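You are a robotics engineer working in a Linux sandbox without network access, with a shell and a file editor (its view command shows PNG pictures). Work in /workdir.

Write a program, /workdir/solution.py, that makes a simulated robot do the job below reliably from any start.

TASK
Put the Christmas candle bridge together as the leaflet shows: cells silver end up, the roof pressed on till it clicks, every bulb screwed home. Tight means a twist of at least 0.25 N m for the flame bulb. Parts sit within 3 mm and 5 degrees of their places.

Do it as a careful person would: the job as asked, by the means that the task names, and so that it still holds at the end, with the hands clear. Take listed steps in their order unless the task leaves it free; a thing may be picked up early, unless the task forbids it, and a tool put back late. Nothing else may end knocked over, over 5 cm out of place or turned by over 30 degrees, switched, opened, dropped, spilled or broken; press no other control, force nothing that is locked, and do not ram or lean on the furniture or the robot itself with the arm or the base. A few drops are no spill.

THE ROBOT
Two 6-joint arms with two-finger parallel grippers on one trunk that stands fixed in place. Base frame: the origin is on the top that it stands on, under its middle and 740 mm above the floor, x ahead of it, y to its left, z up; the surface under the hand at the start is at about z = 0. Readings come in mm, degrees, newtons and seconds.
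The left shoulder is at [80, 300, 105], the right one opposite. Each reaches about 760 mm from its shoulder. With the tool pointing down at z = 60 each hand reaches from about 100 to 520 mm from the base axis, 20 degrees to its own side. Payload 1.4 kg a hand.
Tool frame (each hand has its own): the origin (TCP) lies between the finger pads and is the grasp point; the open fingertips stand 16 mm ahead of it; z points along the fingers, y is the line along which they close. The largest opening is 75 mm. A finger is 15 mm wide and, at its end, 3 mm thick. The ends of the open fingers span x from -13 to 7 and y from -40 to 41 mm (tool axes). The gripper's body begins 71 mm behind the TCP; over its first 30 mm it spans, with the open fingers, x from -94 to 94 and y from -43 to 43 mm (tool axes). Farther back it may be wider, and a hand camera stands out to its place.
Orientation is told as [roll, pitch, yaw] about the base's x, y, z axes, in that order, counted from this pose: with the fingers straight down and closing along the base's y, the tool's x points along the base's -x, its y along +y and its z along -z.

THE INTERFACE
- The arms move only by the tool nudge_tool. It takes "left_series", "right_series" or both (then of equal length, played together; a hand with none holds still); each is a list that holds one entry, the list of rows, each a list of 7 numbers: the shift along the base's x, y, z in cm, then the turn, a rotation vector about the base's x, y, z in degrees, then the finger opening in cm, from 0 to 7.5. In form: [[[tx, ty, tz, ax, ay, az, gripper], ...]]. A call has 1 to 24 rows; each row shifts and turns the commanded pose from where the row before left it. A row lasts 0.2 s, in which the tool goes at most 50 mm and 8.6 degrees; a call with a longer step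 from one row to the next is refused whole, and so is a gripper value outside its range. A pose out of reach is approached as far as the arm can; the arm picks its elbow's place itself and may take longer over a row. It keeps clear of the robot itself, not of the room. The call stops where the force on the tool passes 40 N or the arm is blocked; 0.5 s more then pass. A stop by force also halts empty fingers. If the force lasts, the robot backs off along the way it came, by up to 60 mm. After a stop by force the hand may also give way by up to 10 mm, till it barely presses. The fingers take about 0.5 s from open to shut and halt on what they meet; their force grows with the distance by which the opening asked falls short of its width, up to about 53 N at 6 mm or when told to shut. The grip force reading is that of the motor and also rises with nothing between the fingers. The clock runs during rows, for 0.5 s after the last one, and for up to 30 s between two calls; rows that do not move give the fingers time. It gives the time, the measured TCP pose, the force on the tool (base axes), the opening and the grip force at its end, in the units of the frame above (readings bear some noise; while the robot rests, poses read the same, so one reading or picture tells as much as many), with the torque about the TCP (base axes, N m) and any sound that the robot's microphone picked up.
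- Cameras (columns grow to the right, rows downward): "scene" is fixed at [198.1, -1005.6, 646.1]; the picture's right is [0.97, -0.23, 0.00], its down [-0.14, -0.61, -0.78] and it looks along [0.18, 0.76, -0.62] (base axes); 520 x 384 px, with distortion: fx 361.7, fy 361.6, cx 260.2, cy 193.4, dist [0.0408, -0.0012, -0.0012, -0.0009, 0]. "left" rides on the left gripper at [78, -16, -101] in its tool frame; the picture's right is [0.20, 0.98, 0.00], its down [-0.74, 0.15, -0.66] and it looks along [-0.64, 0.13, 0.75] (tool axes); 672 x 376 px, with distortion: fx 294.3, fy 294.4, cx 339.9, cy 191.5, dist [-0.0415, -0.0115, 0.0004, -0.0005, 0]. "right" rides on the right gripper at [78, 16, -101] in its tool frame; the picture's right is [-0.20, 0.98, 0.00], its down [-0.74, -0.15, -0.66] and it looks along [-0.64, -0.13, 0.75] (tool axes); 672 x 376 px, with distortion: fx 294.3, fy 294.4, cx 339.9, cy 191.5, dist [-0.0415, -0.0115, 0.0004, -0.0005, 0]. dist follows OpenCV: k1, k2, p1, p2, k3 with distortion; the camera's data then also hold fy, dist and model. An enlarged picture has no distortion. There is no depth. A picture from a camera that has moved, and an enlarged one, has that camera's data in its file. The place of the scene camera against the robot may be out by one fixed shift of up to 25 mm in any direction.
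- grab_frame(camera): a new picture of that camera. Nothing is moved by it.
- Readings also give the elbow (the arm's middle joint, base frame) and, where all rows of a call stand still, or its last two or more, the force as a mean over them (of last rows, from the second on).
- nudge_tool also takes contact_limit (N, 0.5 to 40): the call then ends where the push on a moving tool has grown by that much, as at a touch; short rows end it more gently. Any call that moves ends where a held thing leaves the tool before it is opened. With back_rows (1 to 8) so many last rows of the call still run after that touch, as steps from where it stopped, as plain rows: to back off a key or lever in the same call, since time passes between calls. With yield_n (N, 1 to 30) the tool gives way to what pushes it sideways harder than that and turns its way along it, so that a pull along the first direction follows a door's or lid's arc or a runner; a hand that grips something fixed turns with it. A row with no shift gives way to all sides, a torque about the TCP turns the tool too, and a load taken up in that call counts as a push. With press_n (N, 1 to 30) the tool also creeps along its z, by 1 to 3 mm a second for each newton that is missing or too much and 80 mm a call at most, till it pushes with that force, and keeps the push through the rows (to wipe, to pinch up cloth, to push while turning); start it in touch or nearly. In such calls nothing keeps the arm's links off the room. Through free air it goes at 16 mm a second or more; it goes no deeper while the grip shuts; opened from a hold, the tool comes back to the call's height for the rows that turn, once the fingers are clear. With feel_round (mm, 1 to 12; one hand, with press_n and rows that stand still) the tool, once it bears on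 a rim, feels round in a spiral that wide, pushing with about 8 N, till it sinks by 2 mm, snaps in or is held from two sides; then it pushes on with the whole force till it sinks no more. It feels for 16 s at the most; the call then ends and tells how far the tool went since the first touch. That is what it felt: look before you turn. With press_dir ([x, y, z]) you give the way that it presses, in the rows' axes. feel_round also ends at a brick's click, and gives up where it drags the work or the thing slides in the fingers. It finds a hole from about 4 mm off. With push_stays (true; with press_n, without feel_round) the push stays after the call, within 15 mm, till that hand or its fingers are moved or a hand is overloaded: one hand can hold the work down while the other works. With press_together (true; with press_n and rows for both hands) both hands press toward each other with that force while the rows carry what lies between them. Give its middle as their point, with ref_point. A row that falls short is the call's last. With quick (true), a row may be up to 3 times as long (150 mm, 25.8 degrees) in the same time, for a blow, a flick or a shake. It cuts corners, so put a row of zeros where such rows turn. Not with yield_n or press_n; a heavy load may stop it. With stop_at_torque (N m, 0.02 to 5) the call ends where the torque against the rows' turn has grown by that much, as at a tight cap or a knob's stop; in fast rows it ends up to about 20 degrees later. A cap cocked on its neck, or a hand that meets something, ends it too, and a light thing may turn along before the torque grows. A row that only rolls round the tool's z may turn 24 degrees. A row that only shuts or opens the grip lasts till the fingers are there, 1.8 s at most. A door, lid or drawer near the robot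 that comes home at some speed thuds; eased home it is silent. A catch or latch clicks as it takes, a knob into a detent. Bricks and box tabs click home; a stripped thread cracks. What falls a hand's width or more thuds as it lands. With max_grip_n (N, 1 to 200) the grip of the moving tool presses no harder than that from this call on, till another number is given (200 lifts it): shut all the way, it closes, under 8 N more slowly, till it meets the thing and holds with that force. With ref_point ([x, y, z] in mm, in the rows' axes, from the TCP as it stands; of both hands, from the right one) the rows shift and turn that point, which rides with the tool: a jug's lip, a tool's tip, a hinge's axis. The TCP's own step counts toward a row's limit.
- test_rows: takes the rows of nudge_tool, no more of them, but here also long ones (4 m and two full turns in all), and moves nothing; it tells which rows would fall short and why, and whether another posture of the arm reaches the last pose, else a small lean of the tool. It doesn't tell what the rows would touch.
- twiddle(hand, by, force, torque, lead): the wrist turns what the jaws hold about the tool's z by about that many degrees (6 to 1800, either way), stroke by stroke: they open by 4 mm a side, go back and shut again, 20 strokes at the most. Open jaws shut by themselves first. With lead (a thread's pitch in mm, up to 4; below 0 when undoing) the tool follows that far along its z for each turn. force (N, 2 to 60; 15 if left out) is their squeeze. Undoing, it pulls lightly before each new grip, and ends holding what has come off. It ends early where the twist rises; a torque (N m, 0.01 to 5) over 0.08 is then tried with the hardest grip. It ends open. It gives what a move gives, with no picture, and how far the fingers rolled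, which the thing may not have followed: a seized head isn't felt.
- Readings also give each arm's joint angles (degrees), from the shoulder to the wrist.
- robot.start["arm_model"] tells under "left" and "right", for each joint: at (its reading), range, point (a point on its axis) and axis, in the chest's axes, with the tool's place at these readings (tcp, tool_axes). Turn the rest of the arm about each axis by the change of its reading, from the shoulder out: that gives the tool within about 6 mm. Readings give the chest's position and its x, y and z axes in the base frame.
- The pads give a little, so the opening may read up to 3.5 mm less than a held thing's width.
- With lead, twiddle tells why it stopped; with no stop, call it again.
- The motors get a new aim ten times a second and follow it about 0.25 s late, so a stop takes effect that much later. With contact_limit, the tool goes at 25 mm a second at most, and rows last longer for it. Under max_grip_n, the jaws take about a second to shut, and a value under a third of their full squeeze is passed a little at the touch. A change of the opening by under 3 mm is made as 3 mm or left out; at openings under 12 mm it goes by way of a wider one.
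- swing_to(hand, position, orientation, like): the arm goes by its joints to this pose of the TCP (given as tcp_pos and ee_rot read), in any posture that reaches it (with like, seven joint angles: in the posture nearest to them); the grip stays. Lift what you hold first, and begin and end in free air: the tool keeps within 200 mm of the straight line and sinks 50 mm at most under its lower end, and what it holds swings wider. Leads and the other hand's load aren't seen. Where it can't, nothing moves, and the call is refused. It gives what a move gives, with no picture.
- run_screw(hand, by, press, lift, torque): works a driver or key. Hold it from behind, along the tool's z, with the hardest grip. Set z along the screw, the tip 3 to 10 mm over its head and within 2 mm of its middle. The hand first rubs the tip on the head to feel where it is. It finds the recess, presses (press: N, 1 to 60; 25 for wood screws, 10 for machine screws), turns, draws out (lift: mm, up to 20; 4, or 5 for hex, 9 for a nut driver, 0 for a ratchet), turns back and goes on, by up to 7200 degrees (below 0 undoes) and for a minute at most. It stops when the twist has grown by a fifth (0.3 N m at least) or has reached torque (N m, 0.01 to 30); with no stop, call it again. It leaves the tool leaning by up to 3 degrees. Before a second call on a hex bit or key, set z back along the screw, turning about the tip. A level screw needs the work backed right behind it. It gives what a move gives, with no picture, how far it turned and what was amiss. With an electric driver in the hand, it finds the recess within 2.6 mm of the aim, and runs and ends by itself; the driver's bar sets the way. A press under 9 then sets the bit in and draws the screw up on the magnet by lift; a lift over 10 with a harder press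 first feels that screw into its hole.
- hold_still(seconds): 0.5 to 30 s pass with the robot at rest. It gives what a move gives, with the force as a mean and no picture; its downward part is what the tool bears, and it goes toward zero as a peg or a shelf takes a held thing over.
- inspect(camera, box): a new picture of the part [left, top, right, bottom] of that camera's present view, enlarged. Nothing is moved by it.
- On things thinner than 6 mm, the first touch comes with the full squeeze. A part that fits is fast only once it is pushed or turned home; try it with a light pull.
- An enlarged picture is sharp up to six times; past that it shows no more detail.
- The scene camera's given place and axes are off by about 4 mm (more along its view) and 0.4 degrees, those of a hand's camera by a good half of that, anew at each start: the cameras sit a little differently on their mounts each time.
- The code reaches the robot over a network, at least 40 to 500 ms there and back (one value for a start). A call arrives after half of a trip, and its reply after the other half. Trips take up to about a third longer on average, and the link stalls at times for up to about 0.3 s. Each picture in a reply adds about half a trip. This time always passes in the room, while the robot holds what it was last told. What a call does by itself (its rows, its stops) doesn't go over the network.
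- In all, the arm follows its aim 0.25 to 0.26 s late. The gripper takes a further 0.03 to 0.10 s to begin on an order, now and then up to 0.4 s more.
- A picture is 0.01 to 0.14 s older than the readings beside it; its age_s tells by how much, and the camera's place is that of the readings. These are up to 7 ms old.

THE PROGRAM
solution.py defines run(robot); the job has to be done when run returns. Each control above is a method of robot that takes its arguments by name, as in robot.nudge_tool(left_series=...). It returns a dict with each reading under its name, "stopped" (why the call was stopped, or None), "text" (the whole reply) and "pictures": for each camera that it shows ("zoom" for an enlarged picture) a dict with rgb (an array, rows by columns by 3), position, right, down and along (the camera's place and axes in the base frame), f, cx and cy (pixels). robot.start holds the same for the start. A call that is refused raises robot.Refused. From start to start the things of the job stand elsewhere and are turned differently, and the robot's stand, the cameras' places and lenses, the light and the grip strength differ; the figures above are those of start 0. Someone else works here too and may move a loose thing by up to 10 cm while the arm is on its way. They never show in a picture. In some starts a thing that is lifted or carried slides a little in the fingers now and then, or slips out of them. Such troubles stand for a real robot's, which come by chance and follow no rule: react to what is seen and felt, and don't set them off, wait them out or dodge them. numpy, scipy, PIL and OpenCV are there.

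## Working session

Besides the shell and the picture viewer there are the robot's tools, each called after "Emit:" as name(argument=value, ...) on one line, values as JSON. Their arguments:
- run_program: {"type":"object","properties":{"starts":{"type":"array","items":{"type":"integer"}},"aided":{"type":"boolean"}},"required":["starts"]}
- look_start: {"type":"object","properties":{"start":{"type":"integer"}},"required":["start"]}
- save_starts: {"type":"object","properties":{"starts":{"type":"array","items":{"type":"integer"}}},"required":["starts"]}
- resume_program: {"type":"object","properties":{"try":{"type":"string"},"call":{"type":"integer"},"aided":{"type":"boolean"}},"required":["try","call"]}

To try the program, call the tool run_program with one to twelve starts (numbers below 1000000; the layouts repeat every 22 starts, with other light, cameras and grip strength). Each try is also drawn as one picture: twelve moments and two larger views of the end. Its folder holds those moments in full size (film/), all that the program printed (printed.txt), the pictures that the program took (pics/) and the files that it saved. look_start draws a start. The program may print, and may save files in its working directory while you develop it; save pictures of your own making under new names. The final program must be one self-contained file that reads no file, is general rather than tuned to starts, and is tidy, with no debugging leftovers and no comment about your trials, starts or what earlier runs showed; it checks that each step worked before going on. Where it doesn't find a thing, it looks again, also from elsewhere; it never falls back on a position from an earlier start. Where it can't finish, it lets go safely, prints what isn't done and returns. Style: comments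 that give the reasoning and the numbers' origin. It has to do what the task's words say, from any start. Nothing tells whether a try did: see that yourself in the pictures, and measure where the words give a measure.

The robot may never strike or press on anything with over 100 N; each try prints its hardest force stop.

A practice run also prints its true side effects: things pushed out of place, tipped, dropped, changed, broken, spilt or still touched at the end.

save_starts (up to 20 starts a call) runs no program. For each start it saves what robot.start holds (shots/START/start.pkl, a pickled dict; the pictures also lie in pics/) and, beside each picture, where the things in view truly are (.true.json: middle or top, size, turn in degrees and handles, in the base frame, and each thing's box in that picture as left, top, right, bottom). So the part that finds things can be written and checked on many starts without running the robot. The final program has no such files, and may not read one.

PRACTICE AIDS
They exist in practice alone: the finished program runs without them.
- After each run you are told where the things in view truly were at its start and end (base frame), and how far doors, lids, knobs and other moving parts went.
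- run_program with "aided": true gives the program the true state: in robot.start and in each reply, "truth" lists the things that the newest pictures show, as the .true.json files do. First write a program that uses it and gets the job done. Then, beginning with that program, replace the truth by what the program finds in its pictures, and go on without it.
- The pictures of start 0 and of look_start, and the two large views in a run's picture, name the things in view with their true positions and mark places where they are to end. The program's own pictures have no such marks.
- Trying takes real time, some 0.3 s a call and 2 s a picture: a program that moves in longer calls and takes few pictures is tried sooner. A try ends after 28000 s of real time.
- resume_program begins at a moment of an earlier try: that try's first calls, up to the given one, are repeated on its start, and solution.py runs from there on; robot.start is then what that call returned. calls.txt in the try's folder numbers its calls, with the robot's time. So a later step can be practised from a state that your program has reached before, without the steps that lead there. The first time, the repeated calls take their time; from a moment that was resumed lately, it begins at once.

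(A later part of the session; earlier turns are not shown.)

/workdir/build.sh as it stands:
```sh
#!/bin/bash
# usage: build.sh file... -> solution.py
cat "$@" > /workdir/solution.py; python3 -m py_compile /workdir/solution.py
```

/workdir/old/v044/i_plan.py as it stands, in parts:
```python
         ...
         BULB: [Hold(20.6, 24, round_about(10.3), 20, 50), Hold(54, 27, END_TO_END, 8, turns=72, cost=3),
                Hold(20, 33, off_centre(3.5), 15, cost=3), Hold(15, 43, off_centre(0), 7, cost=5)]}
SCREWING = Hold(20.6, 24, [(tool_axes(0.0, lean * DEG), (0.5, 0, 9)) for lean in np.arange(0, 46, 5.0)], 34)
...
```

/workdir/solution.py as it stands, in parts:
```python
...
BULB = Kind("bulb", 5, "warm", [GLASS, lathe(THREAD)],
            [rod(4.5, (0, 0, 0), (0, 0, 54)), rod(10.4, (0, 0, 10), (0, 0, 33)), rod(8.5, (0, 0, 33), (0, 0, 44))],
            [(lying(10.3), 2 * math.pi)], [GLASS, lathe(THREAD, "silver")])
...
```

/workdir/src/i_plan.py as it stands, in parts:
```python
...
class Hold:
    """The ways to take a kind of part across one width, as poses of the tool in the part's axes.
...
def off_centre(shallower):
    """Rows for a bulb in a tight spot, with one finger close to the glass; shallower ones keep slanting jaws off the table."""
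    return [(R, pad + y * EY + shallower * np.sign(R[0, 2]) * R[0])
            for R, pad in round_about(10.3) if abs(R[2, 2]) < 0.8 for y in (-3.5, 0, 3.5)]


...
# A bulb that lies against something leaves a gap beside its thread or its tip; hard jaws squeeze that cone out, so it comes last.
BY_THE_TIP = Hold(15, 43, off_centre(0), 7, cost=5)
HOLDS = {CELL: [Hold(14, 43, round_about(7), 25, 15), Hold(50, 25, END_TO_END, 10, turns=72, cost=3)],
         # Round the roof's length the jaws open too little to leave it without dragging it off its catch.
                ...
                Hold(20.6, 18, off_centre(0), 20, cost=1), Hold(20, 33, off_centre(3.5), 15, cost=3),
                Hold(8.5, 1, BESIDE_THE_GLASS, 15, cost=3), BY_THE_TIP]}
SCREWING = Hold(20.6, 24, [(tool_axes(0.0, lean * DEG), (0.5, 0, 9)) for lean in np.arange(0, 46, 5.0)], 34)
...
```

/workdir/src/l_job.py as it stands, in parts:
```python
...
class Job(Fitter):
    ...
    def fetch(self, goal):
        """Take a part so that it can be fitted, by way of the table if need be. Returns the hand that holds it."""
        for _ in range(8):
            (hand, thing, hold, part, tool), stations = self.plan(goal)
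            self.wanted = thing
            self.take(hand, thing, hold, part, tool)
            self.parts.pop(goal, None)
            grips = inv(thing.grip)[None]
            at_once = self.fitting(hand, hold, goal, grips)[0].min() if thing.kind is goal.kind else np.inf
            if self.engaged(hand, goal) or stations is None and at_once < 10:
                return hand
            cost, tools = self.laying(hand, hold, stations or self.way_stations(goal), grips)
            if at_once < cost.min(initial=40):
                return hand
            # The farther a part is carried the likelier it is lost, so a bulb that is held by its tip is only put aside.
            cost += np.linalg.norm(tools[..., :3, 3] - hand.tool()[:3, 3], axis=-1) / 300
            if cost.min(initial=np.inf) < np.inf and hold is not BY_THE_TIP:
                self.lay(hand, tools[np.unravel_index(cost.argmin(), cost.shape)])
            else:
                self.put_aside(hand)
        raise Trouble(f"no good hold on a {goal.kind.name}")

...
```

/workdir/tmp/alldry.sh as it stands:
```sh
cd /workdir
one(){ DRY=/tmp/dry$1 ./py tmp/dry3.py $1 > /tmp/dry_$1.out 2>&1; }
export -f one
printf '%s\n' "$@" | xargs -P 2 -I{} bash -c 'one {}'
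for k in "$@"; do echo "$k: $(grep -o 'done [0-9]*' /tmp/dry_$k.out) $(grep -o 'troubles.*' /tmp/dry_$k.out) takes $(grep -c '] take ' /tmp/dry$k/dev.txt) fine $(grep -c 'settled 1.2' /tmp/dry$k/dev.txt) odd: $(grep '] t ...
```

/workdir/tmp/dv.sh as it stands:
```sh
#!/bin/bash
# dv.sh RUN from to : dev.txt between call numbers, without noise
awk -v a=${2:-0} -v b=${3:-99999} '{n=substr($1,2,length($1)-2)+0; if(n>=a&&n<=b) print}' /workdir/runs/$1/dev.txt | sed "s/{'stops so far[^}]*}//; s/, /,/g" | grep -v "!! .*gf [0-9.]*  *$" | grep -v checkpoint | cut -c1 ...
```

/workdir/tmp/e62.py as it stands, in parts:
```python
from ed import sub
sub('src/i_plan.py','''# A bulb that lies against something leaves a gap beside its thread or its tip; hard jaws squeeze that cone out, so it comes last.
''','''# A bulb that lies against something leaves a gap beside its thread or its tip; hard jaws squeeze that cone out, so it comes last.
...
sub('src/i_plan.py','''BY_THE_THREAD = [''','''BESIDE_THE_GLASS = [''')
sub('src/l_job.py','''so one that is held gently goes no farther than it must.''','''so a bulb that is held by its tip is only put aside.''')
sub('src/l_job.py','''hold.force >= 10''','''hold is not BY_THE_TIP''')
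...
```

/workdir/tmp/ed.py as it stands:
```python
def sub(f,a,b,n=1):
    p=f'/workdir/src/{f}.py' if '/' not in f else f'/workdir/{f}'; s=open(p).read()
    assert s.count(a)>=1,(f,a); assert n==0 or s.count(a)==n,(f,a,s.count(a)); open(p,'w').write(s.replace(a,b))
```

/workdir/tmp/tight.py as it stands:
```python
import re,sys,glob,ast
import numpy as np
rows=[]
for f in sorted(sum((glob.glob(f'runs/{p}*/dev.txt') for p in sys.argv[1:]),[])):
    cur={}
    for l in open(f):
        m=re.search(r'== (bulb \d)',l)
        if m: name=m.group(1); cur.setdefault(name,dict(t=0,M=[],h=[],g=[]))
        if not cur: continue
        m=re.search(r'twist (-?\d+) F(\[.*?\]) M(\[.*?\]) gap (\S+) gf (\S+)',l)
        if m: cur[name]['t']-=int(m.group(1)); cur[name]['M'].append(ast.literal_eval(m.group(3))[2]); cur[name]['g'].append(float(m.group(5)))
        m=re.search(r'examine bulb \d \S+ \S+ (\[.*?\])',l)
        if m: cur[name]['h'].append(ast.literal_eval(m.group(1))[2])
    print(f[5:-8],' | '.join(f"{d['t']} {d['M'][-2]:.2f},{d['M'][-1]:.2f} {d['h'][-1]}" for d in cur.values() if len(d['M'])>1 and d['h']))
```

```bash
cd /workdir && python3 tmp/tight.py 046; W=150 tmp/dv.sh 046_start218 805 845; echo; W=150 tmp/dv.sh 046_start218 1130 1172;  echo; W=150 tmp/dv.sh 046_start218 1264 1312; echo; W=150 tmp/dv.sh 046_start222 1312 1345
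```

```text
046_start217 993 0.46,0.62 -0.7 | 950 0.22,0.51 -0.6 | 920 0.11,0.64 -0.4 | 920 0.13,0.61 0.4 | 950 0.18,0.63 1.3
046_start218 980 0.32,0.50 -0.2 | 937 0.17,0.64 -1.1 | 920 0.12,0.56 -0.2 | 920 0.04,0.67 -0.0 | 960 0.03,0.51 1.0
046_start220 984 0.38,0.61 -1.4 | 950 0.17,0.56 0.0 | 958 0.33,0.65 -1.0 | 994 0.42,0.65 -0.5 | 1032 0.44,0.56 0.4
046_start222 992 0.44,0.63 -1.2 | 906 0.09,0.56 -1.1 | 957 0.22,0.61 -0.6 | 950 0.14,0.57 -0.6 | 950 0.12,0.70 1.8
[808]   twist -110 F[-5.8,-0.2,0.6] M[0.05,0.17,0.06] gap 19.7 gf 30.5  
[811]   examine bulb 1 93/98 50/83 [-1.1,0.8,3.7] [-0.4,-1.3] bridge [2.8,0.5,0.1]
[816]   twist -110 F[-4.7,-1.6,-0.4] M[0.03,0.22,0.09] gap 19.7 gf 31.2  
[819]   examine bulb 1 104/113 57/96 [-0.9,0.7,3.4] [-0.3,-0.9] bridge [2.8,0.4,0.2]
[824]   twist -110 F[-4.3,-0.3,3.3] M[-0.12,0.17,0.05] gap 19.6 gf 30.2  
[829] TROUBLE the bridge is not where it was ['screw','gauge','examine','view']
[830] search (array([ 530.63816391,-297.69498577, 131.78284047]),) {'least': 1,'most': 6}
[832] searched cell:0 roof:0 dish:0 sleeve:0 bulb:4 bulb strip:1 peg strip:1 cell block:1
[832] == bulb 1
[832] strokes right lean 30 stroke 100
[836]   examine bulb 1 105/107 81/106 [-0.6,0.2,2.3] [1.3,-0.1] bridge [1.7,-0.3,0.4]
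[841]   twist -100 F[-3.6,0.9,2.5] M[0.08,-0.16,0.09] gap 19.8 gf 33.3  
[844]   examine bulb 1 97/99 55/90 [-1.0,0.7,2.1] [-0.4,-1.4] bridge [1.8,0.5,0.4]

[1134] TROUBLE no bulb can be reached ['achieve','attempt','fetch','plan']
[1135] search (array([ 428.26305737,-302.15582409, 190.12074366]),) {'least': 1,'most': 6}
[1137] searched cell:0 roof:0 dish:0 sleeve:0 bulb:2 bulb strip:1 peg strip:1 cell block:1
[1137] == bulb 4
[1137] choose bulb 4 2 cost inf stations
[1143] TROUBLE no bulb can be reached ['achieve','attempt','fetch','plan']
[1144] search (array([ 417.7923153 ,-417.53732056, 200.57546197]),) {'least': 1,'most': 6}
[1146] searched cell:0 roof:0 dish:0 sleeve:0 bulb:2 bulb strip:1 peg strip:1 cell block:1
[1146] == bulb 4
[1146] choose bulb 4 2 cost 26.5 stations
[1146] take bulb right [728.0,-582.0,10.0] tilt 90 lean -45 w 20 h 33.0
[1155]   SLID [3.5,-0.4,2.7,0.0,2.5,-0.0]
[1155]   taken [3.4,-3.7,1.8,-0.5,2.5,-0.0] 49/50 F[2.1,-0.9,-1.4] M[-0.05,-0.03,-0.02] gap 17.6 gf 14.3  
[1155] lay [312.0,113.0,24.0]
[1157]   astray [-1.8,-2.3,-5.1,-0.7,0.3,-0.7] F[2.8,2.5,1.3] M[-0.06,-0.04,0.01] gap 17.6 gf 14.2  
[1159]   SLID [-2.6,0.2,-0.1,-0.0,-4.6,0.0]
[1161]   press 3 (7,)  F[-0.2,-2.5,5.3] M[-0.07,0.06,0.0] gap 17.6 gf 14.5  
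[1164] choose bulb 4 2 cost 0.0 
[1164] take bulb right [283.0,148.0,12.0] tilt 92 lean 55 w 20.6 h 24.0

[1265] == bulb 3
[1265] choose bulb 3 1 cost inf stations
[1268] TROUBLE no bulb can be reached ['achieve','attempt','fetch','plan']
[1269] search (array([ 524.47295825,-450.93157101, 212.21386082]),) {'least': 1,'most': 6}
[1271] searched cell:0 roof:0 dish:0 sleeve:0 bulb:1 bulb strip:1 peg strip:1 cell block:1
[1271] == bulb 3
[1271] choose bulb 3 1 cost inf stations
[1274] TROUBLE no bulb can be reached ['achieve','attempt','fetch','plan']
[1275] search (array([ 482.71584995,-412.59391233, 246.67932262]),) {'least': 1,'most': 6}
[1277] searched cell:0 roof:0 dish:0 sleeve:0 bulb:1 bulb strip:1 peg strip:1 cell block:1
[1277] == bulb 3
[1277] choose bulb 3 1 cost inf stations
[1280] TROUBLE no bulb can be reached ['achieve','attempt','fetch','plan']
[1281] search (array([ 482.83349989,-286.1699074 , 233.37063045]),) {'least': 1,'most': 6}
[1283] searched cell:0 roof:0 dish:0 sleeve:0 bulb:1 bulb strip:1 peg strip:1 cell block:1
[1283] == bulb 3
[1283] choose bulb 3 1 cost 15.1 stations
[1283] take bulb right [655.0,-373.0,11.0] tilt 90 lean -53 w 54 h 27.0
[1284]   astray [4.7,-1.6,1.5,-0.4,-0.9,-0.0] F[-6.3,1.8,-0.4] M[-0.1,-0.07,0.0] gap 65.8 gf 0.0  
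[1289]   settled 0.7 [0.1,-0.2,0.5] z 32 Fz -1.4
[1292]   settled 1.2 [-1.2,-1.2,-0.2] z 23 Fz 2.3
[1295]   taken [1.6,-0.5,0.5,0.5,0.7,-0.9] 113/150 F[-6.1,2.3,-0.4] M[0.01,-0.07,0.01] gap 54.0 gf 7.3  
[1295] lay [347.0,39.0,24.0]
[1300]   press 3 (7,)  F[-3.2,-3.7,6.2] M[-0.09,0.01,0.02] gap 54.0 gf 6.9  
[1303] choose bulb 3 1 cost 0.0 
[1303] take bulb right [374.0,30.0,11.0] tilt 89 lean 55 w 20.6 h 24.0
[1312]   taken [1.6,-0.0,-1.6,-0.2,1.0,-0.2] 109/112 F[0.1,0.3,-2.0] M[0.05,0.0,-0.02] gap 19.7 gf 16.9  
[1312] thread bulb 3 lean 56

[1313]   settled 1.2 [0.2,0.1,-0.7] z 17 Fz 0.6
[1316]   taken [-0.3,0.2,0.6,-0.1,0.3,0.3] 141/143 F[1.1,0.6,-2.5] M[0.03,-0.05,0.05] gap 54.0 gf 7.6  
[1316] lay [129.0,-601.0,17.0]
[1321]   press 3 (7,)  F[0.7,-1.0,-1.7] M[-0.04,0.0,-0.01] gap 54.0 gf 7.6  
[1324] choose bulb 4 1 cost 0.0 
[1324] take bulb right [160.0,-611.0,16.0] tilt 93 lean 55 w 20.6 h 24.0
[1327] TROUBLE the bulb is not where it was ['attempt','fetch','take']
[1328] search (array([ 128.6367808 ,-613.92774892,  55.32237552]),) {'least': 1,'most': 6}
[1332] searched cell:0 roof:0 dish:0 sleeve:0 bulb:2 bulb strip:1 peg strip:1 cell block:1
[1332] == bulb 4
[1332] choose bulb 4 2 cost 3.1 
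[1332] take bulb right [160.0,-619.0,12.0] tilt 91 lean 70 w 20.6 h 24.0
[1341]   taken [0.7,-0.0,0.9,0.3,-3.6,-0.2] 95/108 F[0.2,-1.2,-1.8] M[-0.01,-0.02,-0.01] gap 20.0 gf 16.2  
[1341] thread bulb 4 lean 66
[1345]   sight [-2.6,3.2,24.1] tilt [0.1,-0.1] 54/58 34/36 
```

```bash
cd /workdir && cat src/k_fit.py
```

```text
# ---------------------------------------------------------------- fitting a part to the bridge

class Fitter(Handler):
    """Parts have 0.7 mm of play and a move scatters by half of that, so each is lined up by sight and set down softly."""
    HOVER = 3.5
    TIGHT = 0.4  # N m: the 0.25 asked for, and what the reading may be off by

    def __init__(self, robot):
        super().__init__(robot)
        self.parts = {}  # for each goal, the thing that has been left on or in its seat

    def offset(self, hand, goal):
        """The held part's pose in the axes of its place."""
        return inv(self.bridge.T @ goal.place) @ self.where(hand.load)

    def engaged(self, hand, goal):
        """Whether the held part is some way onto or into its seat."""
        x, y, z = self.offset(hand, goal)[:3, 3]
        return math.hypot(x, y) < 5 and z < goal.depth - 2.8

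    def clicked(self):
        """Whether the roof's catch holds. Its millimetre of travel is hard to see, but it snaps as it takes and pops as it parts."""
        heard = " ".join(self.sounds)
        return max(heard.rfind("snap"), heard.rfind("click")) > heard.rfind("pop")

    def jolt(self):
        """The bridge stands loose, so a touch may have moved it a little."""
        self.belief.loosen(self.bridge, spread((0.7, 0.7, 0), (0, 0, 0.2)))

    def view(self, hand, X, size):
        """An enlarged picture round the points X, fitted to the bridge, so that the arm's errors drop out of what it shows."""
        seen = True
        for again in (False, True):
            pic = self.enlarged(hand, X, size)
            H, S = self.belief.seen_from(hand, self.bridge)
            fit = self.fit(pic, self.bridge, S)
            if fit.hits >= 10 and fit.share >= 0.55:
                self.belief.absorb(H, S, gap(self.bridge.T, fit.T), fit.info)
                pic.T = hand.eye()
                return pic
            if fit.total < 60:  # too little of it shows to tell
                break
            if not again:
                self.belief.loosen(self.bridge, spread((4, 4, 0), (0, 0, 1)))
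                seen = self.bridge in self.look(hand)
        if not seen:
            raise Trouble("the bridge is not where it was")
        return pic

    def sight(self, hand, goal, may_hide=False):
        """Measure the held part and its seat in one picture. Unless the seat may hide it, the part has to be found."""
        thing = hand.load
        self.check_load(hand)
        X = [apply(self.bridge.T @ goal.place, goal.depth * EZ), apply(self.where(thing), thing.kind.centre)]
        if not self.watch(hand, self.view(hand, X, thing.kind.radius + 2)) and not may_hide:
            raise Trouble(f"the {thing.kind.name} has shifted in the fingers")

    def approach(self, hand, goal):
        """Bring the part over its seat; if it has slid in the fingers on the way, the hand takes another posture."""
        thing = hand.load
        for _ in range(3):
            grip = thing.grip
            cost, tools = self.fitting(hand, thing.hold, goal, inv(grip)[None])
            if not cost.min() < 40:
                break
            self.go(hand, hand.solve(shifted(tools[0, cost[0].argmin()], goal.rise * EZ)))
            self.check_load(hand)
            bridge = self.bridge.T
            self.look(hand)
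            self.sight(hand, goal)
            slid, pushed = gap(grip, thing.grip), gap(bridge, self.bridge.T)
            if norm(slid[:3]) < 3 and norm(slid[3:]) < 4 * DEG and norm(pushed[:3]) < 8:
                return
        raise Trouble(f"the {thing.kind.name} cannot be fitted as it is held")

    def line_up(self, hand, goal, bias):
        """Bring the part just above its seat: upright, and so that the shoulder's turn lands it within half a millimetre.

        It is taken to be `bias` away from where it looks to be. Returns its pose."""
        for k in range(9):
            T = shifted(self.where(hand.load), bias)
            mouth = self.bridge.T @ goal.place @ pose(goal.depth * EZ)
            period = math.pi if goal.kind is ROOF else 1e-6
            mouth = mouth @ pose(R=rot(EZ * period * round(yaw_of(inv(mouth) @ T) / period)))
            height = T[2, 3] - mouth[2, 3]
            landing, hover = gap(hand.swing(T, -height)[1], mouth), hand.swing(mouth, self.HOVER)[1]
            upright = norm(landing[3:]) < (1.8 + 0.3 * k) * DEG
            if k == 8 or upright and norm(landing[:2]) < 0.45 + 0.05 * k and 0.5 < height < 2 * self.HOVER:
                return T
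            if not upright or norm(gap(T, hover)[:3]) > 10:
                self.straight(hand, hand.swing(mouth, self.SHORT + 1)[1] @ inv(T) @ hand.tool())
            else:
                hand.shift(T[:3, 3], gap(T, hover)[:3])
            self.sight(hand, goal)

    def lower(self, hand, goal, T):
        """Swing the part down from its pose T until it is 4 mm past the seat's mouth, or the hand feels it stand on something.

        Returns how far down it was told to go, and whether it stands."""
        free, told = max(hand.reading("ft_force")[2], 0), 0.0
        for drop in (T[2, 3] - apply(self.bridge.T @ goal.place, goal.depth * EZ)[2] + 2.5, 2.5, 2.5):
            hand.turn_joints(hand.swing(T, -drop)[0])
            told, stands = told + drop, hand.reading("ft_force")[2] > free + 4
            if stands or self.offset(hand, goal)[2, 3] < goal.depth - 4:
                break
        self.jolt()
        if stands or goal.kind not in (CELL, SLEEVE):  # these two sit firmly in the fingers; the others may have tipped unfelt
            self.sight(hand, goal, may_hide=goal.kind is not BULB)
        return told, stands

    def push(self, hand, goal, force):
        left = self.offset(hand, goal)[2, 3]
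        hand.press(force, int(np.clip(3.5 * left / force + 4, 4, 24)))
        self.jolt()
        self.sight(hand, goal, may_hide=True)

    def thread(self, hand, goal):
        """Bring the held part to its seat, and onto or into it. If it lands on the rim, it is tried again a little to one side."""
        thing = hand.load
        self.approach(hand, goal)
        # A picture tells least about how far away a part is, so the tries differ mostly in that. Once it has stood on the rim,
        # its true height is known, and with it how far it is off along the line of sight. Blur makes wide parts look farther.
        errors = [-0.5 * (goal.kind in (DISH, SLEEVE))]
        for away, aside in ((0, 0), (0, 0), (0, 0), (0.8, 0), (-0.8, 0), (0, 0.6), (0, -0.6), (1.6, 0), (-1.6, 0)):
            ray = self.where(thing)[:3, 3] - hand.eye()[:3, 3]
            ahead, slope = unit(ray * (1, 1, 0)), -ray[2] / norm(ray[:2])
            bias = (np.median(errors[-3:]) + away) * ahead + aside * cross(EZ, ahead)
            told, stands = self.lower(hand, goal, self.line_up(hand, goal, bias))
            if self.engaged(hand, goal) and goal.depth < 10:
                return
            if self.engaged(hand, goal):
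                self.push(hand, goal, 8)
                x, y, z = self.offset(hand, goal)[:3, 3]
                if math.hypot(x, y) > 10:
                    raise Trouble(f"the {thing.kind.name} has gone down beside its place")
                if z < goal.depth - 7:
                    return
                self.lift(hand, 14)
            else:
                T = self.offset(hand, goal)
                if stands and slope > 0.4 and goal.kind in (CELL, DISH, SLEEVE):
                    height = T[2, 3] + 7.5 * angle(T[:3, 2], EZ) + 0.3 - goal.depth  # of the edge that it stands on
                    errors.append(np.clip(height / slope, -3, 3))
                hand.turn_joints(hand.swing(self.where(thing), told + 2)[0])  # friction takes 2 mm at the turn
            self.sight(hand, goal)
        raise Trouble(f"the {thing.kind.name} does not go in")

    def push_home(self, hand, goal):
        """Push ever harder, up to what the firmest push fit takes, until the part is down or, for the roof, has clicked."""
        hardest = 0
        for force in (8, 14) + (20, 25, 30) * (goal.kind in (CELL, ROOF)):
            if self.clicked() if goal.kind is ROOF else self.offset(hand, goal)[2, 3] < 1.8:
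                break
            if force > 10:
                hand.set_opening(0, 2.2 * force)
            self.push(hand, goal, force)
            hardest = force
        if hardest > 10:
            hand.press(2)  # or the hand would sink as it opens

    def examine(self, hand, goal, heights):
        """Look for a part on or in the seat, near these heights over its place. Returns its pose in the place's axes, or None."""
        kind, seat = goal.kind, self.bridge.T @ goal.place
        pic = self.view(hand, apply(seat, kind.centre + np.outer([min(heights), max(heights)], EZ)), kind.radius + 14)
        things, self.things = self.things, [t for t in self.things if t is not self.parts[goal]]
        found, best = None, 0.55
        for height in heights:
            guess = Thing(kind, self.bridge.T @ goal.place @ pose(height * EZ))
            fit = self.fit(pic, guess, spread((0.7, 0.7, 2.5), (3, 3, 1)), pieces=kind.on_bridge)
            T = inv(self.bridge.T @ goal.place) @ fit.T
            if kind is SLEEVE:  # a bare post has much the outline of a sleeve, but it is black
                there = norm(T[:2, 3]) < 2.5 and self.colours(pic, guess, fit.T, "light")[0] > 0.7
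            else:
                there = norm(T[:2, 3]) < 5 and (fit.hits >= 40 and fit.share > 0.8 or self.colours(pic, guess, fit.T)[0] > 0.5)
            if there and fit.hits >= 20 and fit.share > best:
                found, best = T, fit.share + 0.1
        self.things = things
        return found

    def let_go(self, hand, goal):
        """Leave the part at its seat, and see how it sits there: in its place, a bulb ready to be turned, or still loose.

        Before it is given up as gone, it is sought all along the seat and from other sides."""
        thing, height = hand.load, np.clip(self.offset(hand, goal)[2, 3], 0, goal.depth)
        self.parts[goal], thing.place, thing.holder, hand.load = thing, shifted(goal.place, height * EZ), None, None
        heights, found = [height] if goal.kind is BULB or height < 3 else [0, height], None
        hand.set_opening(min(thing.hold.width + 8, 75))
        self.lift(hand)
        for k in range(4):
            with contextlib.suppress(Trouble):
                if k > 1:
                    self.look_at(hand, apply(self.where(thing), goal.kind.centre))
                found = self.examine(hand, goal, np.arange(0, goal.depth + 3, 4.5) if k else heights)
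            if found is not None:
                break
        if found is None:
            self.forget(self.parts.pop(goal))
        elif found[2, 3] < (6.5 if goal.kind is BULB else 2.6) and angle(found[:3, 2], EZ) < (10 if goal.kind is BULB else 5) * DEG:
            thing.place = shifted(goal.place, found[2, 3] * EZ * (goal.kind is BULB))
        else:
            self.set_free(thing, self.bridge.T @ goal.place @ found, 1.5, 2)

    def seated(self, goal):
        return goal in self.parts and self.parts[goal].place is not None

    def screw(self, goal):
        """Turn a bulb that stands in its socket until it is tight.

        The torque is limited by the grip: the pads slip on the glass at about 0.017 N m for each newton."""
        bulb, rise = self.parts[goal], 22.0
        hand, row, column, stroke = self.strokes(bulb, rise)

        def around(turn=0.0):
            T = self.where(bulb)
            return turned(SCREWING.tools(T)[row, column], -EZ * turn, T[:3, 3])

        def gauge():
            self.jolt()
            found = self.examine(hand, goal, [(inv(goal.place) @ bulb.place)[2, 3]])
            if found is not None:
                bulb.place = shifted(goal.place, found[2, 3] * EZ)
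            return (inv(goal.place) @ bulb.place)[2, 3]

        self.use(hand)
        hand.opening = 42
        self.go(hand, hand.solve(shifted(around(), rise * EZ)))
        self.look(hand)
        height = gauge()
        self.straight(hand, around())
        force, running, turned_by = SCREWING.force, [0.05], 0.0
        while turned_by < 5 * 2 * math.pi:
            parts = 1 if height > 1.5 else math.ceil(stroke / (50 * DEG))  # near home it is felt more often
            hand.settle(around(), 1.4)
            hand.set_opening(0, force)
            if not self.holds(hand, SCREWING):
                raise Trouble("the fingers did not close on the bulb")
            axis, torques = apply(hand.tool() @ inv(SCREWING.grips[row]), 0 * EZ), []
            hand.lean_on(6)  # this makes the thread take, and holds the loose bridge down against the twist
            # The joints' friction is in the reading too; the free turns tell how much of it.
            while len(torques) < parts and sum(t > 0.15 for t in torques) < 2 and max(torques, default=0) <= self.TIGHT:
                torques.append(hand.twist(axis, -stroke / parts) - np.median(running))
            running += [t + np.median(running) for t in torques if t < 0.15]
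            turn = stroke * len(torques) / parts
            turned_by += turn
            hand.lean_on(-6)
            hand.set_opening(SCREWING.width + 10)
            height = gauge()
            if max(torques) > self.TIGHT:
                if height > 2.6:
                    raise Trouble("the bulb jams before it is home")
                hand.set_opening(42, rows=1)
                self.lift(hand)
                return
            force += 9 * (sum(t > 0.15 for t in torques) > 1)
            self.straight(hand, *(around(turn * s) for s in np.linspace(1, 0, 16)[1:]))
        raise Trouble("the bulb does not come tight")
```

```bash
cd /workdir && W=140 tmp/dv.sh 046_start220 925 985 | head -40; echo; W=140 tmp/dv.sh 046_start217 1135 1170 | head -16; echo; W=140 tmp/dv.sh 046_start222 1130 1165 | head -14; grep -h "left the tool" runs/04[2-6]*/dev.txt | cut -c1-60 | head
```

```text
[925]   sight [-1.2,1.6,25.2] tilt [-0.2,-0.1] 62/65 60/76 
[927]   sight [-1.5,-0.7,7.2] tilt [-1.0,-0.7] 77/81 47/55 
[929]   sight [1.1,0.8,5.9] tilt [-1.2,-0.8] 78/82 47/55 
[931]   sight [-0.1,0.1,3.6] tilt [-1.1,-0.7] 81/86 51/60 
[932]   swing [0.3,0.0,-1.0] tilt [-0.3,0.0] F[-6.5,-1.8,2.6] M[0.05,0.03,0.0] gap 19.8 gf 16.2  
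[933]   swing [0.3,-0.0,-1.7] tilt [-0.2,0.1] F[-4.5,-1.9,6.9] M[0.0,0.12,-0.01] gap 19.8 gf 16.0  
[934]   sight [0.5,-0.2,-1.0] tilt [-0.3,0.1] 76/81 42/50 
[935]   swing [-0.5,-0.9,4.8] tilt [-1.0,-0.4] F[1.1,1.1,0.3] M[-0.01,-0.03,0.01] gap 19.8 gf 15.8  
[936]   sight [-1.1,-0.4,4.2] tilt [-0.8,-0.4] 81/83 50/62 
[938]   sight [-0.8,-0.6,4.1] tilt [-0.7,-0.5] 78/84 50/57 
[940]   sight [-0.9,-0.6,4.1] tilt [-0.6,-0.5] 78/84 50/56 
[942]   sight [-0.2,-0.3,2.8] tilt [-0.6,-0.4] 79/83 52/58 
[943]   swing [0.7,-0.1,-1.2] tilt [0.0,0.3] F[-5.7,-2.7,2.6] M[0.04,0.09,0.01] gap 19.8 gf 16.0  
[944]   swing [0.7,-0.6,-2.0] tilt [0.0,0.4] F[-4.9,-0.7,4.8] M[0.02,0.12,0.05] gap 19.8 gf 15.8  
[945]   swing [3.3,-0.1,-2.7] tilt [-0.2,0.7] F[-3.2,-1.2,5.9] M[0.0,0.15,0.01] gap 19.8 gf 15.7  
[946]   SLID [-0.3,-0.5,0.4,0.4,4.0,-0.5]
[946]   sight [4.0,-0.8,-1.6] tilt [3.6,1.1] 73/77 37/47 
[947]   swing [2.4,-0.5,4.3] tilt [3.2,0.6] F[0.0,0.0,-2.1] M[0.0,0.01,0.01] gap 21.3 gf 23.5  
[948]   watch failed 21/86
[948] TROUBLE the bulb has shifted in the fingers ['attempt','thread','sight']
[949] lay [258.0,-133.0,20.0]
[953]   watch failed 26/104
[955]   press 3 (20,)  F[-3.3,3.1,3.2] M[0.05,-0.01,0.02] gap 21.3 gf 23.2  
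[958] search (array([ 409.85476076,-139.79620581, 163.86233947]),) {'least': 1,'most': 6}
[960] searched cell:0 roof:0 dish:0 sleeve:0 bulb:2 bulb strip:1 peg strip:1 cell block:1
[960] == bulb 4
[960] choose bulb 4 2 cost 2.5 
[960] take bulb right [288.0,-148.0,9.0] tilt 92 lean 70 w 20.6 h 24.0
[962] TROUBLE the bulb is not where it was ['attempt','fetch','take']
[963] search (array([ 263.9709227 ,-135.72691459,  56.31669173]),) {'least': 1,'most': 6}
[965] searched cell:0 roof:0 dish:0 sleeve:0 bulb:2 bulb strip:1 peg strip:1 cell block:1
[965] == bulb 4
[965] choose bulb 4 2 cost 0.2 
[965] take bulb right [262.0,-140.0,12.0] tilt 93 lean 60 w 20.6 h 24.0
[974]   taken [0.6,-0.1,-2.0,0.2,1.3,0.1] 105/109 F[0.4,0.4,-2.0] M[0.01,-0.03,-0.02] gap 19.8 gf 16.3  
[974] thread bulb 4 lean 61
[977]   sight [-0.2,-2.7,23.3] tilt [0.5,-0.4] 62/64 39/44 
[979]   sight [-1.7,-0.5,9.1] tilt [-1.1,-0.6] 76/78 35/41 
[981]   sight [-0.7,0.2,4.5] tilt [-0.4,-0.7] 78/82 33/36 
[982]   swing [-0.1,0.5,-1.1] tilt [0.7,-0.6] F[-4.8,-0.9,1.3] M[-0.03,-0.02,0.02] gap 19.8 gf 15.9  

[1135] == bulb 3
[1135] search () {'most': 25}
[1147] searched cell:0 roof:0 dish:0 sleeve:0 bulb:1 bulb strip:1 peg strip:1 cell block:1
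[1147] choose bulb 3 1 cost 3.4 stations
[1147] take bulb right [399.0,-529.0,10.0] tilt 90 lean -75 w 20.6 h 24.0
[1151] TROUBLE the bulb is not where it was ['attempt','fetch','take']
[1152] search (array([ 389.18341525,-503.69700773,  54.51138914]),) {'least': 1,'most': 6}
[1157] searched cell:0 roof:0 dish:0 sleeve:0 bulb:1 bulb strip:1 peg strip:1 cell block:1
[1157] == bulb 3
[1157] choose bulb 3 1 cost 3.7 stations
[1157] take bulb right [375.0,-485.0,10.0] tilt 90 lean 130 w 20.6 h 24.0
[1166]   taken [-1.4,0.1,0.9,0.1,-2.9,0.0] 64/77 F[-0.1,-0.2,-1.7] M[0.04,-0.03,0.06] gap 19.8 gf 16.9  
[1166] lay [263.0,-84.0,19.0]

[1130]   examine bulb 5 96/98 115/138 [-0.3,0.5,-0.5] [0.4,-2.6] bridge [3.9,3.9,0.0]
[1135]   twist -43 F[-0.9,0.6,10.3] M[-0.1,-0.06,0.07] gap 19.6 gf 29.8  
[1136]   twist -43 F[-2.8,1.0,7.4] M[-0.02,-0.01,0.09] gap 19.6 gf 29.2  
[1137]   twist -43 F[-3.3,0.6,5.8] M[-0.01,0.1,0.56] gap 20.0 gf 30.1  
[1140]   examine bulb 5 104/107 135/154 [-0.4,0.6,-1.1] [0.5,-2.8] bridge [3.9,3.8,0.0]
[1142] == bulb 2
[1142] choose bulb 2 2 cost 4.4 stations
[1142] take bulb right [288.0,-247.0,11.0] tilt 90 lean -105 w 20.6 h 18.0
[1147]   peer failed 0/160
[1147] TROUBLE the bulb is not where it was ['attempt','fetch','take']
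[1148] search (array([ 275.60715703,-257.82205574,  54.39610922]),) {'least': 1,'most': 6}
[1155] searched cell:0 roof:0 dish:0 sleeve:0 bulb:3 bulb strip:1 peg strip:1 cell block:1
[1155] == bulb 2
[1155] choose bulb 2 3 cost 3.3 stations
```

```bash
cd /workdir && cat > tmp/e63.py <<'EOF'
from ed import sub
sub('src/i_plan.py','''BY_THE_TIP = Hold(15, 43, off_centre(0), 7, cost=5)
''','')
sub('src/i_plan.py''',''', BY_THE_TIP]}''',''', Hold(15, 43, off_centre(0), 7, cost=5)]}''')
sub('src/l_job.py','''            # The farther a part is carried the likelier it is lost, so a bulb that is held by its tip is only put aside.
''','''            # Short trips are safer; a bulb that is held on its cone, from 30 mm up, is only put aside and taken anew.
''')
sub('src/l_job.py','''hold is not BY_THE_TIP''','''not (thing.kind is BULB and hold.point[2] > 30)''')
EOF
PYTHONPATH=tmp python3 tmp/e63.py; ./build.sh src/[a-z]_*.py src/z_run.txt; diff old/v044* solution.py 2>/dev/null | head -0; ls old | tail -3; awk 'length>132{print FILENAME": "FNR": "length}' solution.py; awk '{ if (length>m) m=length } END {print m}' old/v044/solution.py old/v044 2>/dev/null; time timeout 500 bash tmp/alldry.sh 20 15 16 17 18 21 11 6 14
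```

```text
v038
v042
v044
solution.py: 925: 133
solution.py: 1130: 134
solution.py: 2200: 133
133
20: done 18 troubles 5 calls 459 t 1 cpu 65 takes 26 fine 1 odd: bulb:20@33.0 bulb:20@33.0 bulb:54@27.0  [338] TROUBLE no bulb can be reached ['achieve', 'attempt', 'fetch', ' [342] TROUBLE no bulb can be reached ['achieve', 'attempt', 'fetch', ' [400] TROUBLE no bulb can be reached ['achieve', 'attempt', 'fetch', ' 
15: done 18 troubles 0 calls 410 t 1 cpu 40 takes 24 fine 2 odd: bulb:20.6@18.0 bulb:20.6@18.0  
16: done 18 troubles 0 calls 396 t 1 cpu 33 takes 21 fine 1 odd:  
17: done 18 troubles 0 calls 410 t 1 cpu 36 takes 23 fine 2 odd: sleeve:21.6@58.0 bulb:20.6@18.0 bulb:54@27.0 bulb:15@43.0  
18: done 18 troubles 0 calls 398 t 1 cpu 35 takes 22 fine 2 odd: bulb:20.6@18.0 bulb:20.6@18.0  
21: done 18 troubles 0 calls 404 t 1 cpu 56 takes 23 fine 0 odd:  
11: done 18 troubles 0 calls 441 t 1 cpu 80 takes 26 fine 1 odd: bulb:15@43.0  
6: done 18 troubles 0 calls 416 t 1 cpu 56 takes 22 fine 2 odd: bulb:20@33.0  
14: done 18 troubles 0 calls 418 t 1 cpu 47 takes 23 fine 1 odd: bulb:20@33.0  
real	4m0.101s
user	7m15.482s
sys	0m14.417s
```

```bash
cd /workdir && grep -E "take bulb|lay" /tmp/dry20/dev.txt | tail -14 | cut -c1-90; sed -n '925p;1130p;2200p' solution.py; diff old/v044/solution.py solution.py 2>/dev/null || diff old/v044 solution.py
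```

```text
[247] take bulb right [358.0, -525.0, 15.0] tilt 90 lean 55 w 20.6 h 24.0
[283] take bulb right [749.0, -404.0, 11.0] tilt 90 lean -45 w 20 h 33.0
[288] lay [339.0, -383.0, 23.0]
[293] take bulb right [380.0, -385.0, 15.0] tilt 90 lean -60 w 20.6 h 24.0
[298] lay [412.0, -63.0, 20.0]
[303] take bulb right [430.0, -85.0, 14.0] tilt 90 lean 55 w 20.6 h 24.0
[344] take bulb right [728.0, -581.0, 10.0] tilt 90 lean -45 w 20 h 33.0
[351] lay [446.0, -532.0, 23.0]
[356] take bulb right [487.0, -530.0, 14.0] tilt 90 lean -60 w 20.6 h 24.0
[361] lay [368.0, 20.0, 20.0]
[366] take bulb right [396.0, 13.0, 14.0] tilt 90 lean 55 w 20.6 h 24.0
[408] take bulb right [656.0, -374.0, 10.0] tilt 90 lean 131 w 54 h 27.0
[414] lay [374.0, 99.0, 21.0]
[419] take bulb left [392.0, 121.0, 18.0] tilt 90 lean 60 w 20.6 h 24.0
        return np.c_[self.distances(np.concatenate([X, links], 1), np.r_[radii, thick]), np.minimum(own.min((1, 2)), ahead), guarded,
        """The turns that shift the point X, which rides with the tool, by d. The wrist rests: it sticks for 3 mm at each reversal."""
        """Whether the roof's catch holds. Its millimetre of travel is hard to see, but it snaps as it takes and pops as it parts."""
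923c923,925
<         return np.c_[self.distances(np.concatenate([X, links], 1), np.r_[radii, thick]), own.min((1, 2)), guarded,
---
>         # A wrist that passes over the first joint leaves the arm bent over backward, where the same poses mean other angles.
>         ahead = ((points[:, 4] - points[:, 0]) * unit(points[:, 1] - points[:, 0])).sum(1) - 60
>         return np.c_[self.distances(np.concatenate([X, links], 1), np.r_[radii, thick]), np.minimum(own.min((1, 2)), ahead), guarded,
1126a1129,1133
>     def shifting(self, q, X, d):
>         """The turns that shift the point X, which rides with the tool, by d. The wrist rests: it sticks for 3 mm at each reversal."""
>         _, points, axes = self.links(q)
>         return np.r_[np.linalg.solve(cross(axes[:3], X - points[:3]).T, d), 0, 0, 0]
> 
1128,1130c1135
<         """Shift the point X, which rides with the tool, by d. The wrist rests: it sticks for 3 mm whenever it turns back."""
<         _, points, axes = self.links(self.q)
<         self.turn_joints(np.r_[np.linalg.solve(cross(axes[:3], X - points[:3]).T, d), 0, 0, 0])
---
>         self.turn_joints(self.shifting(self.q, X, d))
1779a1785,1786
> # On a bulb's thread the fingers' straight edge faces the glass, and the hand does not lean over it.
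> BESIDE_THE_GLASS = [(R, pad + y * EY) for R, pad in round_about(10.3) if R[2, 0] > 0.7 and R[2, 2] > -0.01 for y in (-3, 0, 3)]
1782c1789
< # A bulb that lies against something leaves a gap beside its tip, but hard jaws squeeze that cone out, so it is the last resort.
---
> # A bulb that lies against something leaves a gap beside its thread or its tip; hard jaws squeeze that cone out, so it comes last.
1791c1798,1799
<                 Hold(20, 33, off_centre(3.5), 15, cost=3), Hold(15, 43, off_centre(0), 7, cost=5)]}
---
>                 Hold(20.6, 18, off_centre(0), 20, cost=1), Hold(20, 33, off_centre(3.5), 15, cost=3),
>                 Hold(8.5, 1, BESIDE_THE_GLASS, 15, cost=3), Hold(15, 43, off_centre(0), 7, cost=5)]}
1875,1876c1883,1884
<     def free_poses(self, kind, rests):
<         """Ninety ways for a part to lie on bare table in one of these rests, 45 mm from everything else."""
---
>     def free_poses(self, kind, rests, near=None):
>         """Ninety ways for a part to lie on bare table in one of these rests, 45 mm from everything else; mostly `near` a point."""
1881,1882c1889,1893
<         # Where both arms reach, a part can change hands; such spots are few, so they are drawn more often.
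<         odds = (free / 90) ** 2 * (1 + 12 * (np.max([np.linalg.norm(X - hand.foot, axis=1) for hand in self.hands], 0) < 520))
---
>         if near is None:  # where both arms reach, a part can change hands; such spots are few, so they are drawn more often
>             odds = 1 + 12 * (np.max([np.linalg.norm(X - hand.foot, axis=1) for hand in self.hands], 0) < 520)
>         else:
>             odds = np.exp(-np.linalg.norm(X - near, axis=1) / 110)
>         odds = odds * (free / 90) ** 2
2070a2082,2106
>     def come_down(self, hand, thing, tool):
>         """Lower the open fingers round a thing, until the tool has this pose in the thing's axes.
> 
>         A long move strays by up to 3 mm, so it ends above whatever the fingers pass closely; small shifts do the rest."""
>         goal, balls, heights = thing.T @ tool, hand.balls(), np.arange(1, RISE + 1, 2)
>         way = hand.solve(hand.above(goal, heights[:, None]))
>         if not self.room(hand, [thing]).clearance(way, balls).min() > self.margin() - 1.1:
>             raise Trouble(f"the way down to the {thing.kind.name} is not free")
>         tips = balls[balls[:, 2] > -15]
>         close = self.room(hand).distances(apply(hand.tool(way), tips[:, :3]), tips[:, 3]).min(1) < 4
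>         height = np.clip(heights[close].max(initial=0) + 2, self.SHORT, 24)  # which clears the highest holder
>         near = hand.tool(way[0] + hand.shifting(way[0], goal[:3, 3], (hand.above(goal, height - 1) - goal)[:3, 3]))
>         try:
>             self.straight(hand, hand.above(goal, RISE), near)
>             self.peer(hand, thing)
>             if height > self.SHORT:
>                 for z in np.linspace(height, 0, math.ceil(height / 9), endpoint=False):
>                     hand.settle(hand.above(thing.T @ tool, z), 0.7)
>             hand.settle(thing.T @ tool, 1.2)
>         except Trouble:
>             # Beside its own feet the robot may refuse the last millimetres; the pads may reach the part all the same.
>             miss = gap(hand.tool(), thing.T @ tool)
>             if not (hand.barred and norm(miss[:2]) < 5 and abs(miss[2]) < 13):
>                 raise
> 
2083,2094c2119
<         above, near, around = (hand.above(thing.T @ tool, z) for z in (RISE, self.SHORT, 1))
<         if not self.room(hand, [thing]).clearance(hand.line(above, around), hand.balls()).min() > self.margin() - 1.1:
<             raise Trouble(f"the way down to the {thing.kind.name} is not free")
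<         try:
<             self.straight(hand, above, near)
<             self.peer(hand, thing)
<             hand.settle(thing.T @ tool, 1.2)
<         except Trouble:
<             # Beside its own feet the robot may refuse the last millimetres; the pads may reach the part all the same.
<             miss = gap(hand.tool(), thing.T @ tool)
<             if not (hand.barred and norm(miss[:2]) < 5 and abs(miss[2]) < 13):
<                 raise
---
>         self.come_down(hand, thing, tool)
2141c2166
<         """Put the part down on any free spot: in one of its rests if the hand can do that, else tilted as it is."""
---
>         """Put the part down on a free spot nearby: in one of its rests if the hand can do that, else tilted as it is."""
2143,2147c2168,2172
<         T = self.where(thing)
<         for drop in (0, 0, 5, 10, 20):
<             poses = self.free_poses(thing.kind, [rest for rest, _ in thing.kind.rests] + [shifted(T, -lowest(thing.kind, T) * EZ)])
<             tilted = np.min([np.abs(poses[:, 2, 2] - rest[2, 2]) for rest, _ in thing.kind.rests], 0) > 1e-6
<             far = np.linalg.norm(poses[:, :3, 3] - T[:3, 3], axis=1) / 300
---
>         T, rests = self.where(thing), [rest for rest, _ in thing.kind.rests]
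>         for drop, near in ((0, T[:3, 3]), (0, T[:3, 3]), (0, None), (5, None), (10, None), (20, None)):
>             poses = self.free_poses(thing.kind, rests + [shifted(T, -lowest(thing.kind, T) * EZ)], near)
>             tilted = np.min([np.abs(poses[:, 2, 2] - rest[2, 2]) for rest in rests], 0) > 1e-6
>             far = np.linalg.norm(poses[:, :3, 3] - T[:3, 3], axis=1) / 150
2470c2495,2497
<             if cost.min(initial=np.inf) < np.inf:
---
>             # Short trips are safer; a bulb that is held on its cone, from 30 mm up, is only put aside and taken anew.
>             cost += np.linalg.norm(tools[..., :3, 3] - hand.tool()[:3, 3], axis=-1) / 300
>             if cost.min(initial=np.inf) < np.inf and not (thing.kind is BULB and hold.point[2] > 30):
923c923,925
<         return np.c_[self.distances(np.concatenate([X, links], 1), np.r_[radii, thick]), own.min((1, 2)), guarded,
---
>         # A wrist that passes over the first joint leaves the arm bent over backward, where the same poses mean other angles.
>         ahead = ((points[:, 4] - points[:, 0]) * unit(points[:, 1] - points[:, 0])).sum(1) - 60
>         return np.c_[self.distances(np.concatenate([X, links], 1), np.r_[radii, thick]), np.minimum(own.min((1, 2)), ahead), guarded,
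1126a1129,1133
>     def shifting(self, q, X, d):
>         """The turns that shift the point X, which rides with the tool, by d. The wrist rests: it sticks for 3 mm at each reversal."""
>         _, points, axes = self.links(q)
>         return np.r_[np.linalg.solve(cross(axes[:3], X - points[:3]).T, d), 0, 0, 0]
> 
1128,1130c1135
<         """Shift the point X, which rides with the tool, by d. The wrist rests: it sticks for 3 mm whenever it turns back."""
<         _, points, axes = self.links(self.q)
<         self.turn_joints(np.r_[np.linalg.solve(cross(axes[:3], X - points[:3]).T, d), 0, 0, 0])
---
>         self.turn_joints(self.shifting(self.q, X, d))
1779a1785,1786
> # On a bulb's thread the fingers' straight edge faces the glass, and the hand does not lean over it.
> BESIDE_THE_GLASS = [(R, pad + y * EY) for R, pad in round_about(10.3) if R[2, 0] > 0.7 and R[2, 2] > -0.01 for y in (-3, 0, 3)]
1782c1789
< # A bulb that lies against something leaves a gap beside its tip, but hard jaws squeeze that cone out, so it is the last resort.
---
> # A bulb that lies against something leaves a gap beside its thread or its tip; hard jaws squeeze that cone out, so it comes last.
1791c1798,1799
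<                 Hold(20, 33, off_centre(3.5), 15, cost=3), Hold(15, 43, off_centre(0), 7, cost=5)]}
---
>                 Hold(20.6, 18, off_centre(0), 20, cost=1), Hold(20, 33, off_centre(3.5), 15, cost=3),
>                 Hold(8.5, 1, BESIDE_THE_GLASS, 15, cost=3), Hold(15, 43, off_centre(0), 7, cost=5)]}
1875,1876c1883,1884
<     def free_poses(self, kind, rests):
<         """Ninety ways for a part to lie on bare table in one of these rests, 45 mm from everything else."""
---
>     def free_poses(self, kind, rests, near=None):
>         """Ninety ways for a part to lie on bare table in one of these rests, 45 mm from everything else; mostly `near` a point."""
1881,1882c1889,1893
<         # Where both arms reach, a part can change hands; such spots are few, so they are drawn more often.
<         odds = (free / 90) ** 2 * (1 + 12 * (np.max([np.linalg.norm(X - hand.foot, axis=1) for hand in self.hands], 0) < 520))
---
>         if near is None:  # where both arms reach, a part can change hands; such spots are few, so they are drawn more often
>             odds = 1 + 12 * (np.max([np.linalg.norm(X - hand.foot, axis=1) for hand in self.hands], 0) < 520)
>         else:
>             odds = np.exp(-np.linalg.norm(X - near, axis=1) / 110)
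>         odds = odds * (free / 90) ** 2
2070a2082,2106
>     def come_down(self, hand, thing, tool):
>         """Lower the open fingers round a thing, until the tool has this pose in the thing's axes.
> 
>         A long move strays by up to 3 mm, so it ends above whatever the fingers pass closely; small shifts do the rest."""
>         goal, balls, heights = thing.T @ tool, hand.balls(), np.arange(1, RISE + 1, 2)
>         way = hand.solve(hand.above(goal, heights[:, None]))
>         if not self.room(hand, [thing]).clearance(way, balls).min() > self.margin() - 1.1:
>             raise Trouble(f"the way down to the {thing.kind.name} is not free")
>         tips = balls[balls[:, 2] > -15]
>         close = self.room(hand).distances(apply(hand.tool(way), tips[:, :3]), tips[:, 3]).min(1) < 4
>         height = np.clip(heights[close].max(initial=0) + 2, self.SHORT, 24)  # which clears the highest holder
>         near = hand.tool(way[0] + hand.shifting(way[0], goal[:3, 3], (hand.above(goal, height - 1) - goal)[:3, 3]))
>         try:
>             self.straight(hand, hand.above(goal, RISE), near)
>             self.peer(hand, thing)
>             if height > self.SHORT:
>                 for z in np.linspace(height, 0, math.ceil(height / 9), endpoint=False):
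>                     hand.settle(hand.above(thing.T @ tool, z), 0.7)
>             hand.settle(thing.T @ tool, 1.2)
>         except Trouble:
>             # Beside its own feet the robot may refuse the last millimetres; the pads may reach the part all the same.
>             miss = gap(hand.tool(), thing.T @ tool)
>             if not (hand.barred and norm(miss[:2]) < 5 and abs(miss[2]) < 13):
>                 raise
> 
2083,2094c2119
<         above, near, around = (hand.above(thing.T @ tool, z) for z in (RISE, self.SHORT, 1))
<         if not self.room(hand, [thing]).clearance(hand.line(above, around), hand.balls()).min() > self.margin() - 1.1:
<             raise Trouble(f"the way down to the {thing.kind.name} is not free")
<         try:
<             self.straight(hand, above, near)
<             self.peer(hand, thing)
<             hand.settle(thing.T @ tool, 1.2)
<         except Trouble:
<             # Beside its own feet the robot may refuse the last millimetres; the pads may reach the part all the same.
<             miss = gap(hand.tool(), thing.T @ tool)
<             if not (hand.barred and norm(miss[:2]) < 5 and abs(miss[2]) < 13):
<                 raise
---
>         self.come_down(hand, thing, tool)
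2141c2166
<         """Put the part down on any free spot: in one of its rests if the hand can do that, else tilted as it is."""
---
>         """Put the part down on a free spot nearby: in one of its rests if the hand can do that, else tilted as it is."""
2143,2147c2168,2172
<         T = self.where(thing)
<         for drop in (0, 0, 5, 10, 20):
<             poses = self.free_poses(thing.kind, [rest for rest, _ in thing.kind.rests] + [shifted(T, -lowest(thing.kind, T) * EZ)])
<             tilted = np.min([np.abs(poses[:, 2, 2] - rest[2, 2]) for rest, _ in thing.kind.rests], 0) > 1e-6
<             far = np.linalg.norm(poses[:, :3, 3] - T[:3, 3], axis=1) / 300
---
>         T, rests = self.where(thing), [rest for rest, _ in thing.kind.rests]
>         for drop, near in ((0, T[:3, 3]), (0, T[:3, 3]), (0, None), (5, None), (10, None), (20, None)):
>             poses = self.free_poses(thing.kind, rests + [shifted(T, -lowest(thing.kind, T) * EZ)], near)
>             tilted = np.min([np.abs(poses[:, 2, 2] - rest[2, 2]) for rest in rests], 0) > 1e-6
>             far = np.linalg.norm(poses[:, :3, 3] - T[:3, 3], axis=1) / 150
2470c2495,2497
<             if cost.min(initial=np.inf) < np.inf:
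---
>             # Short trips are safer; a bulb that is held on its cone, from 30 mm up, is only put aside and taken anew.
>             cost += np.linalg.norm(tools[..., :3, 3] - hand.tool()[:3, 3], axis=-1) / 300
>             if cost.min(initial=np.inf) < np.inf and not (thing.kind is BULB and hold.point[2] > 30):
```

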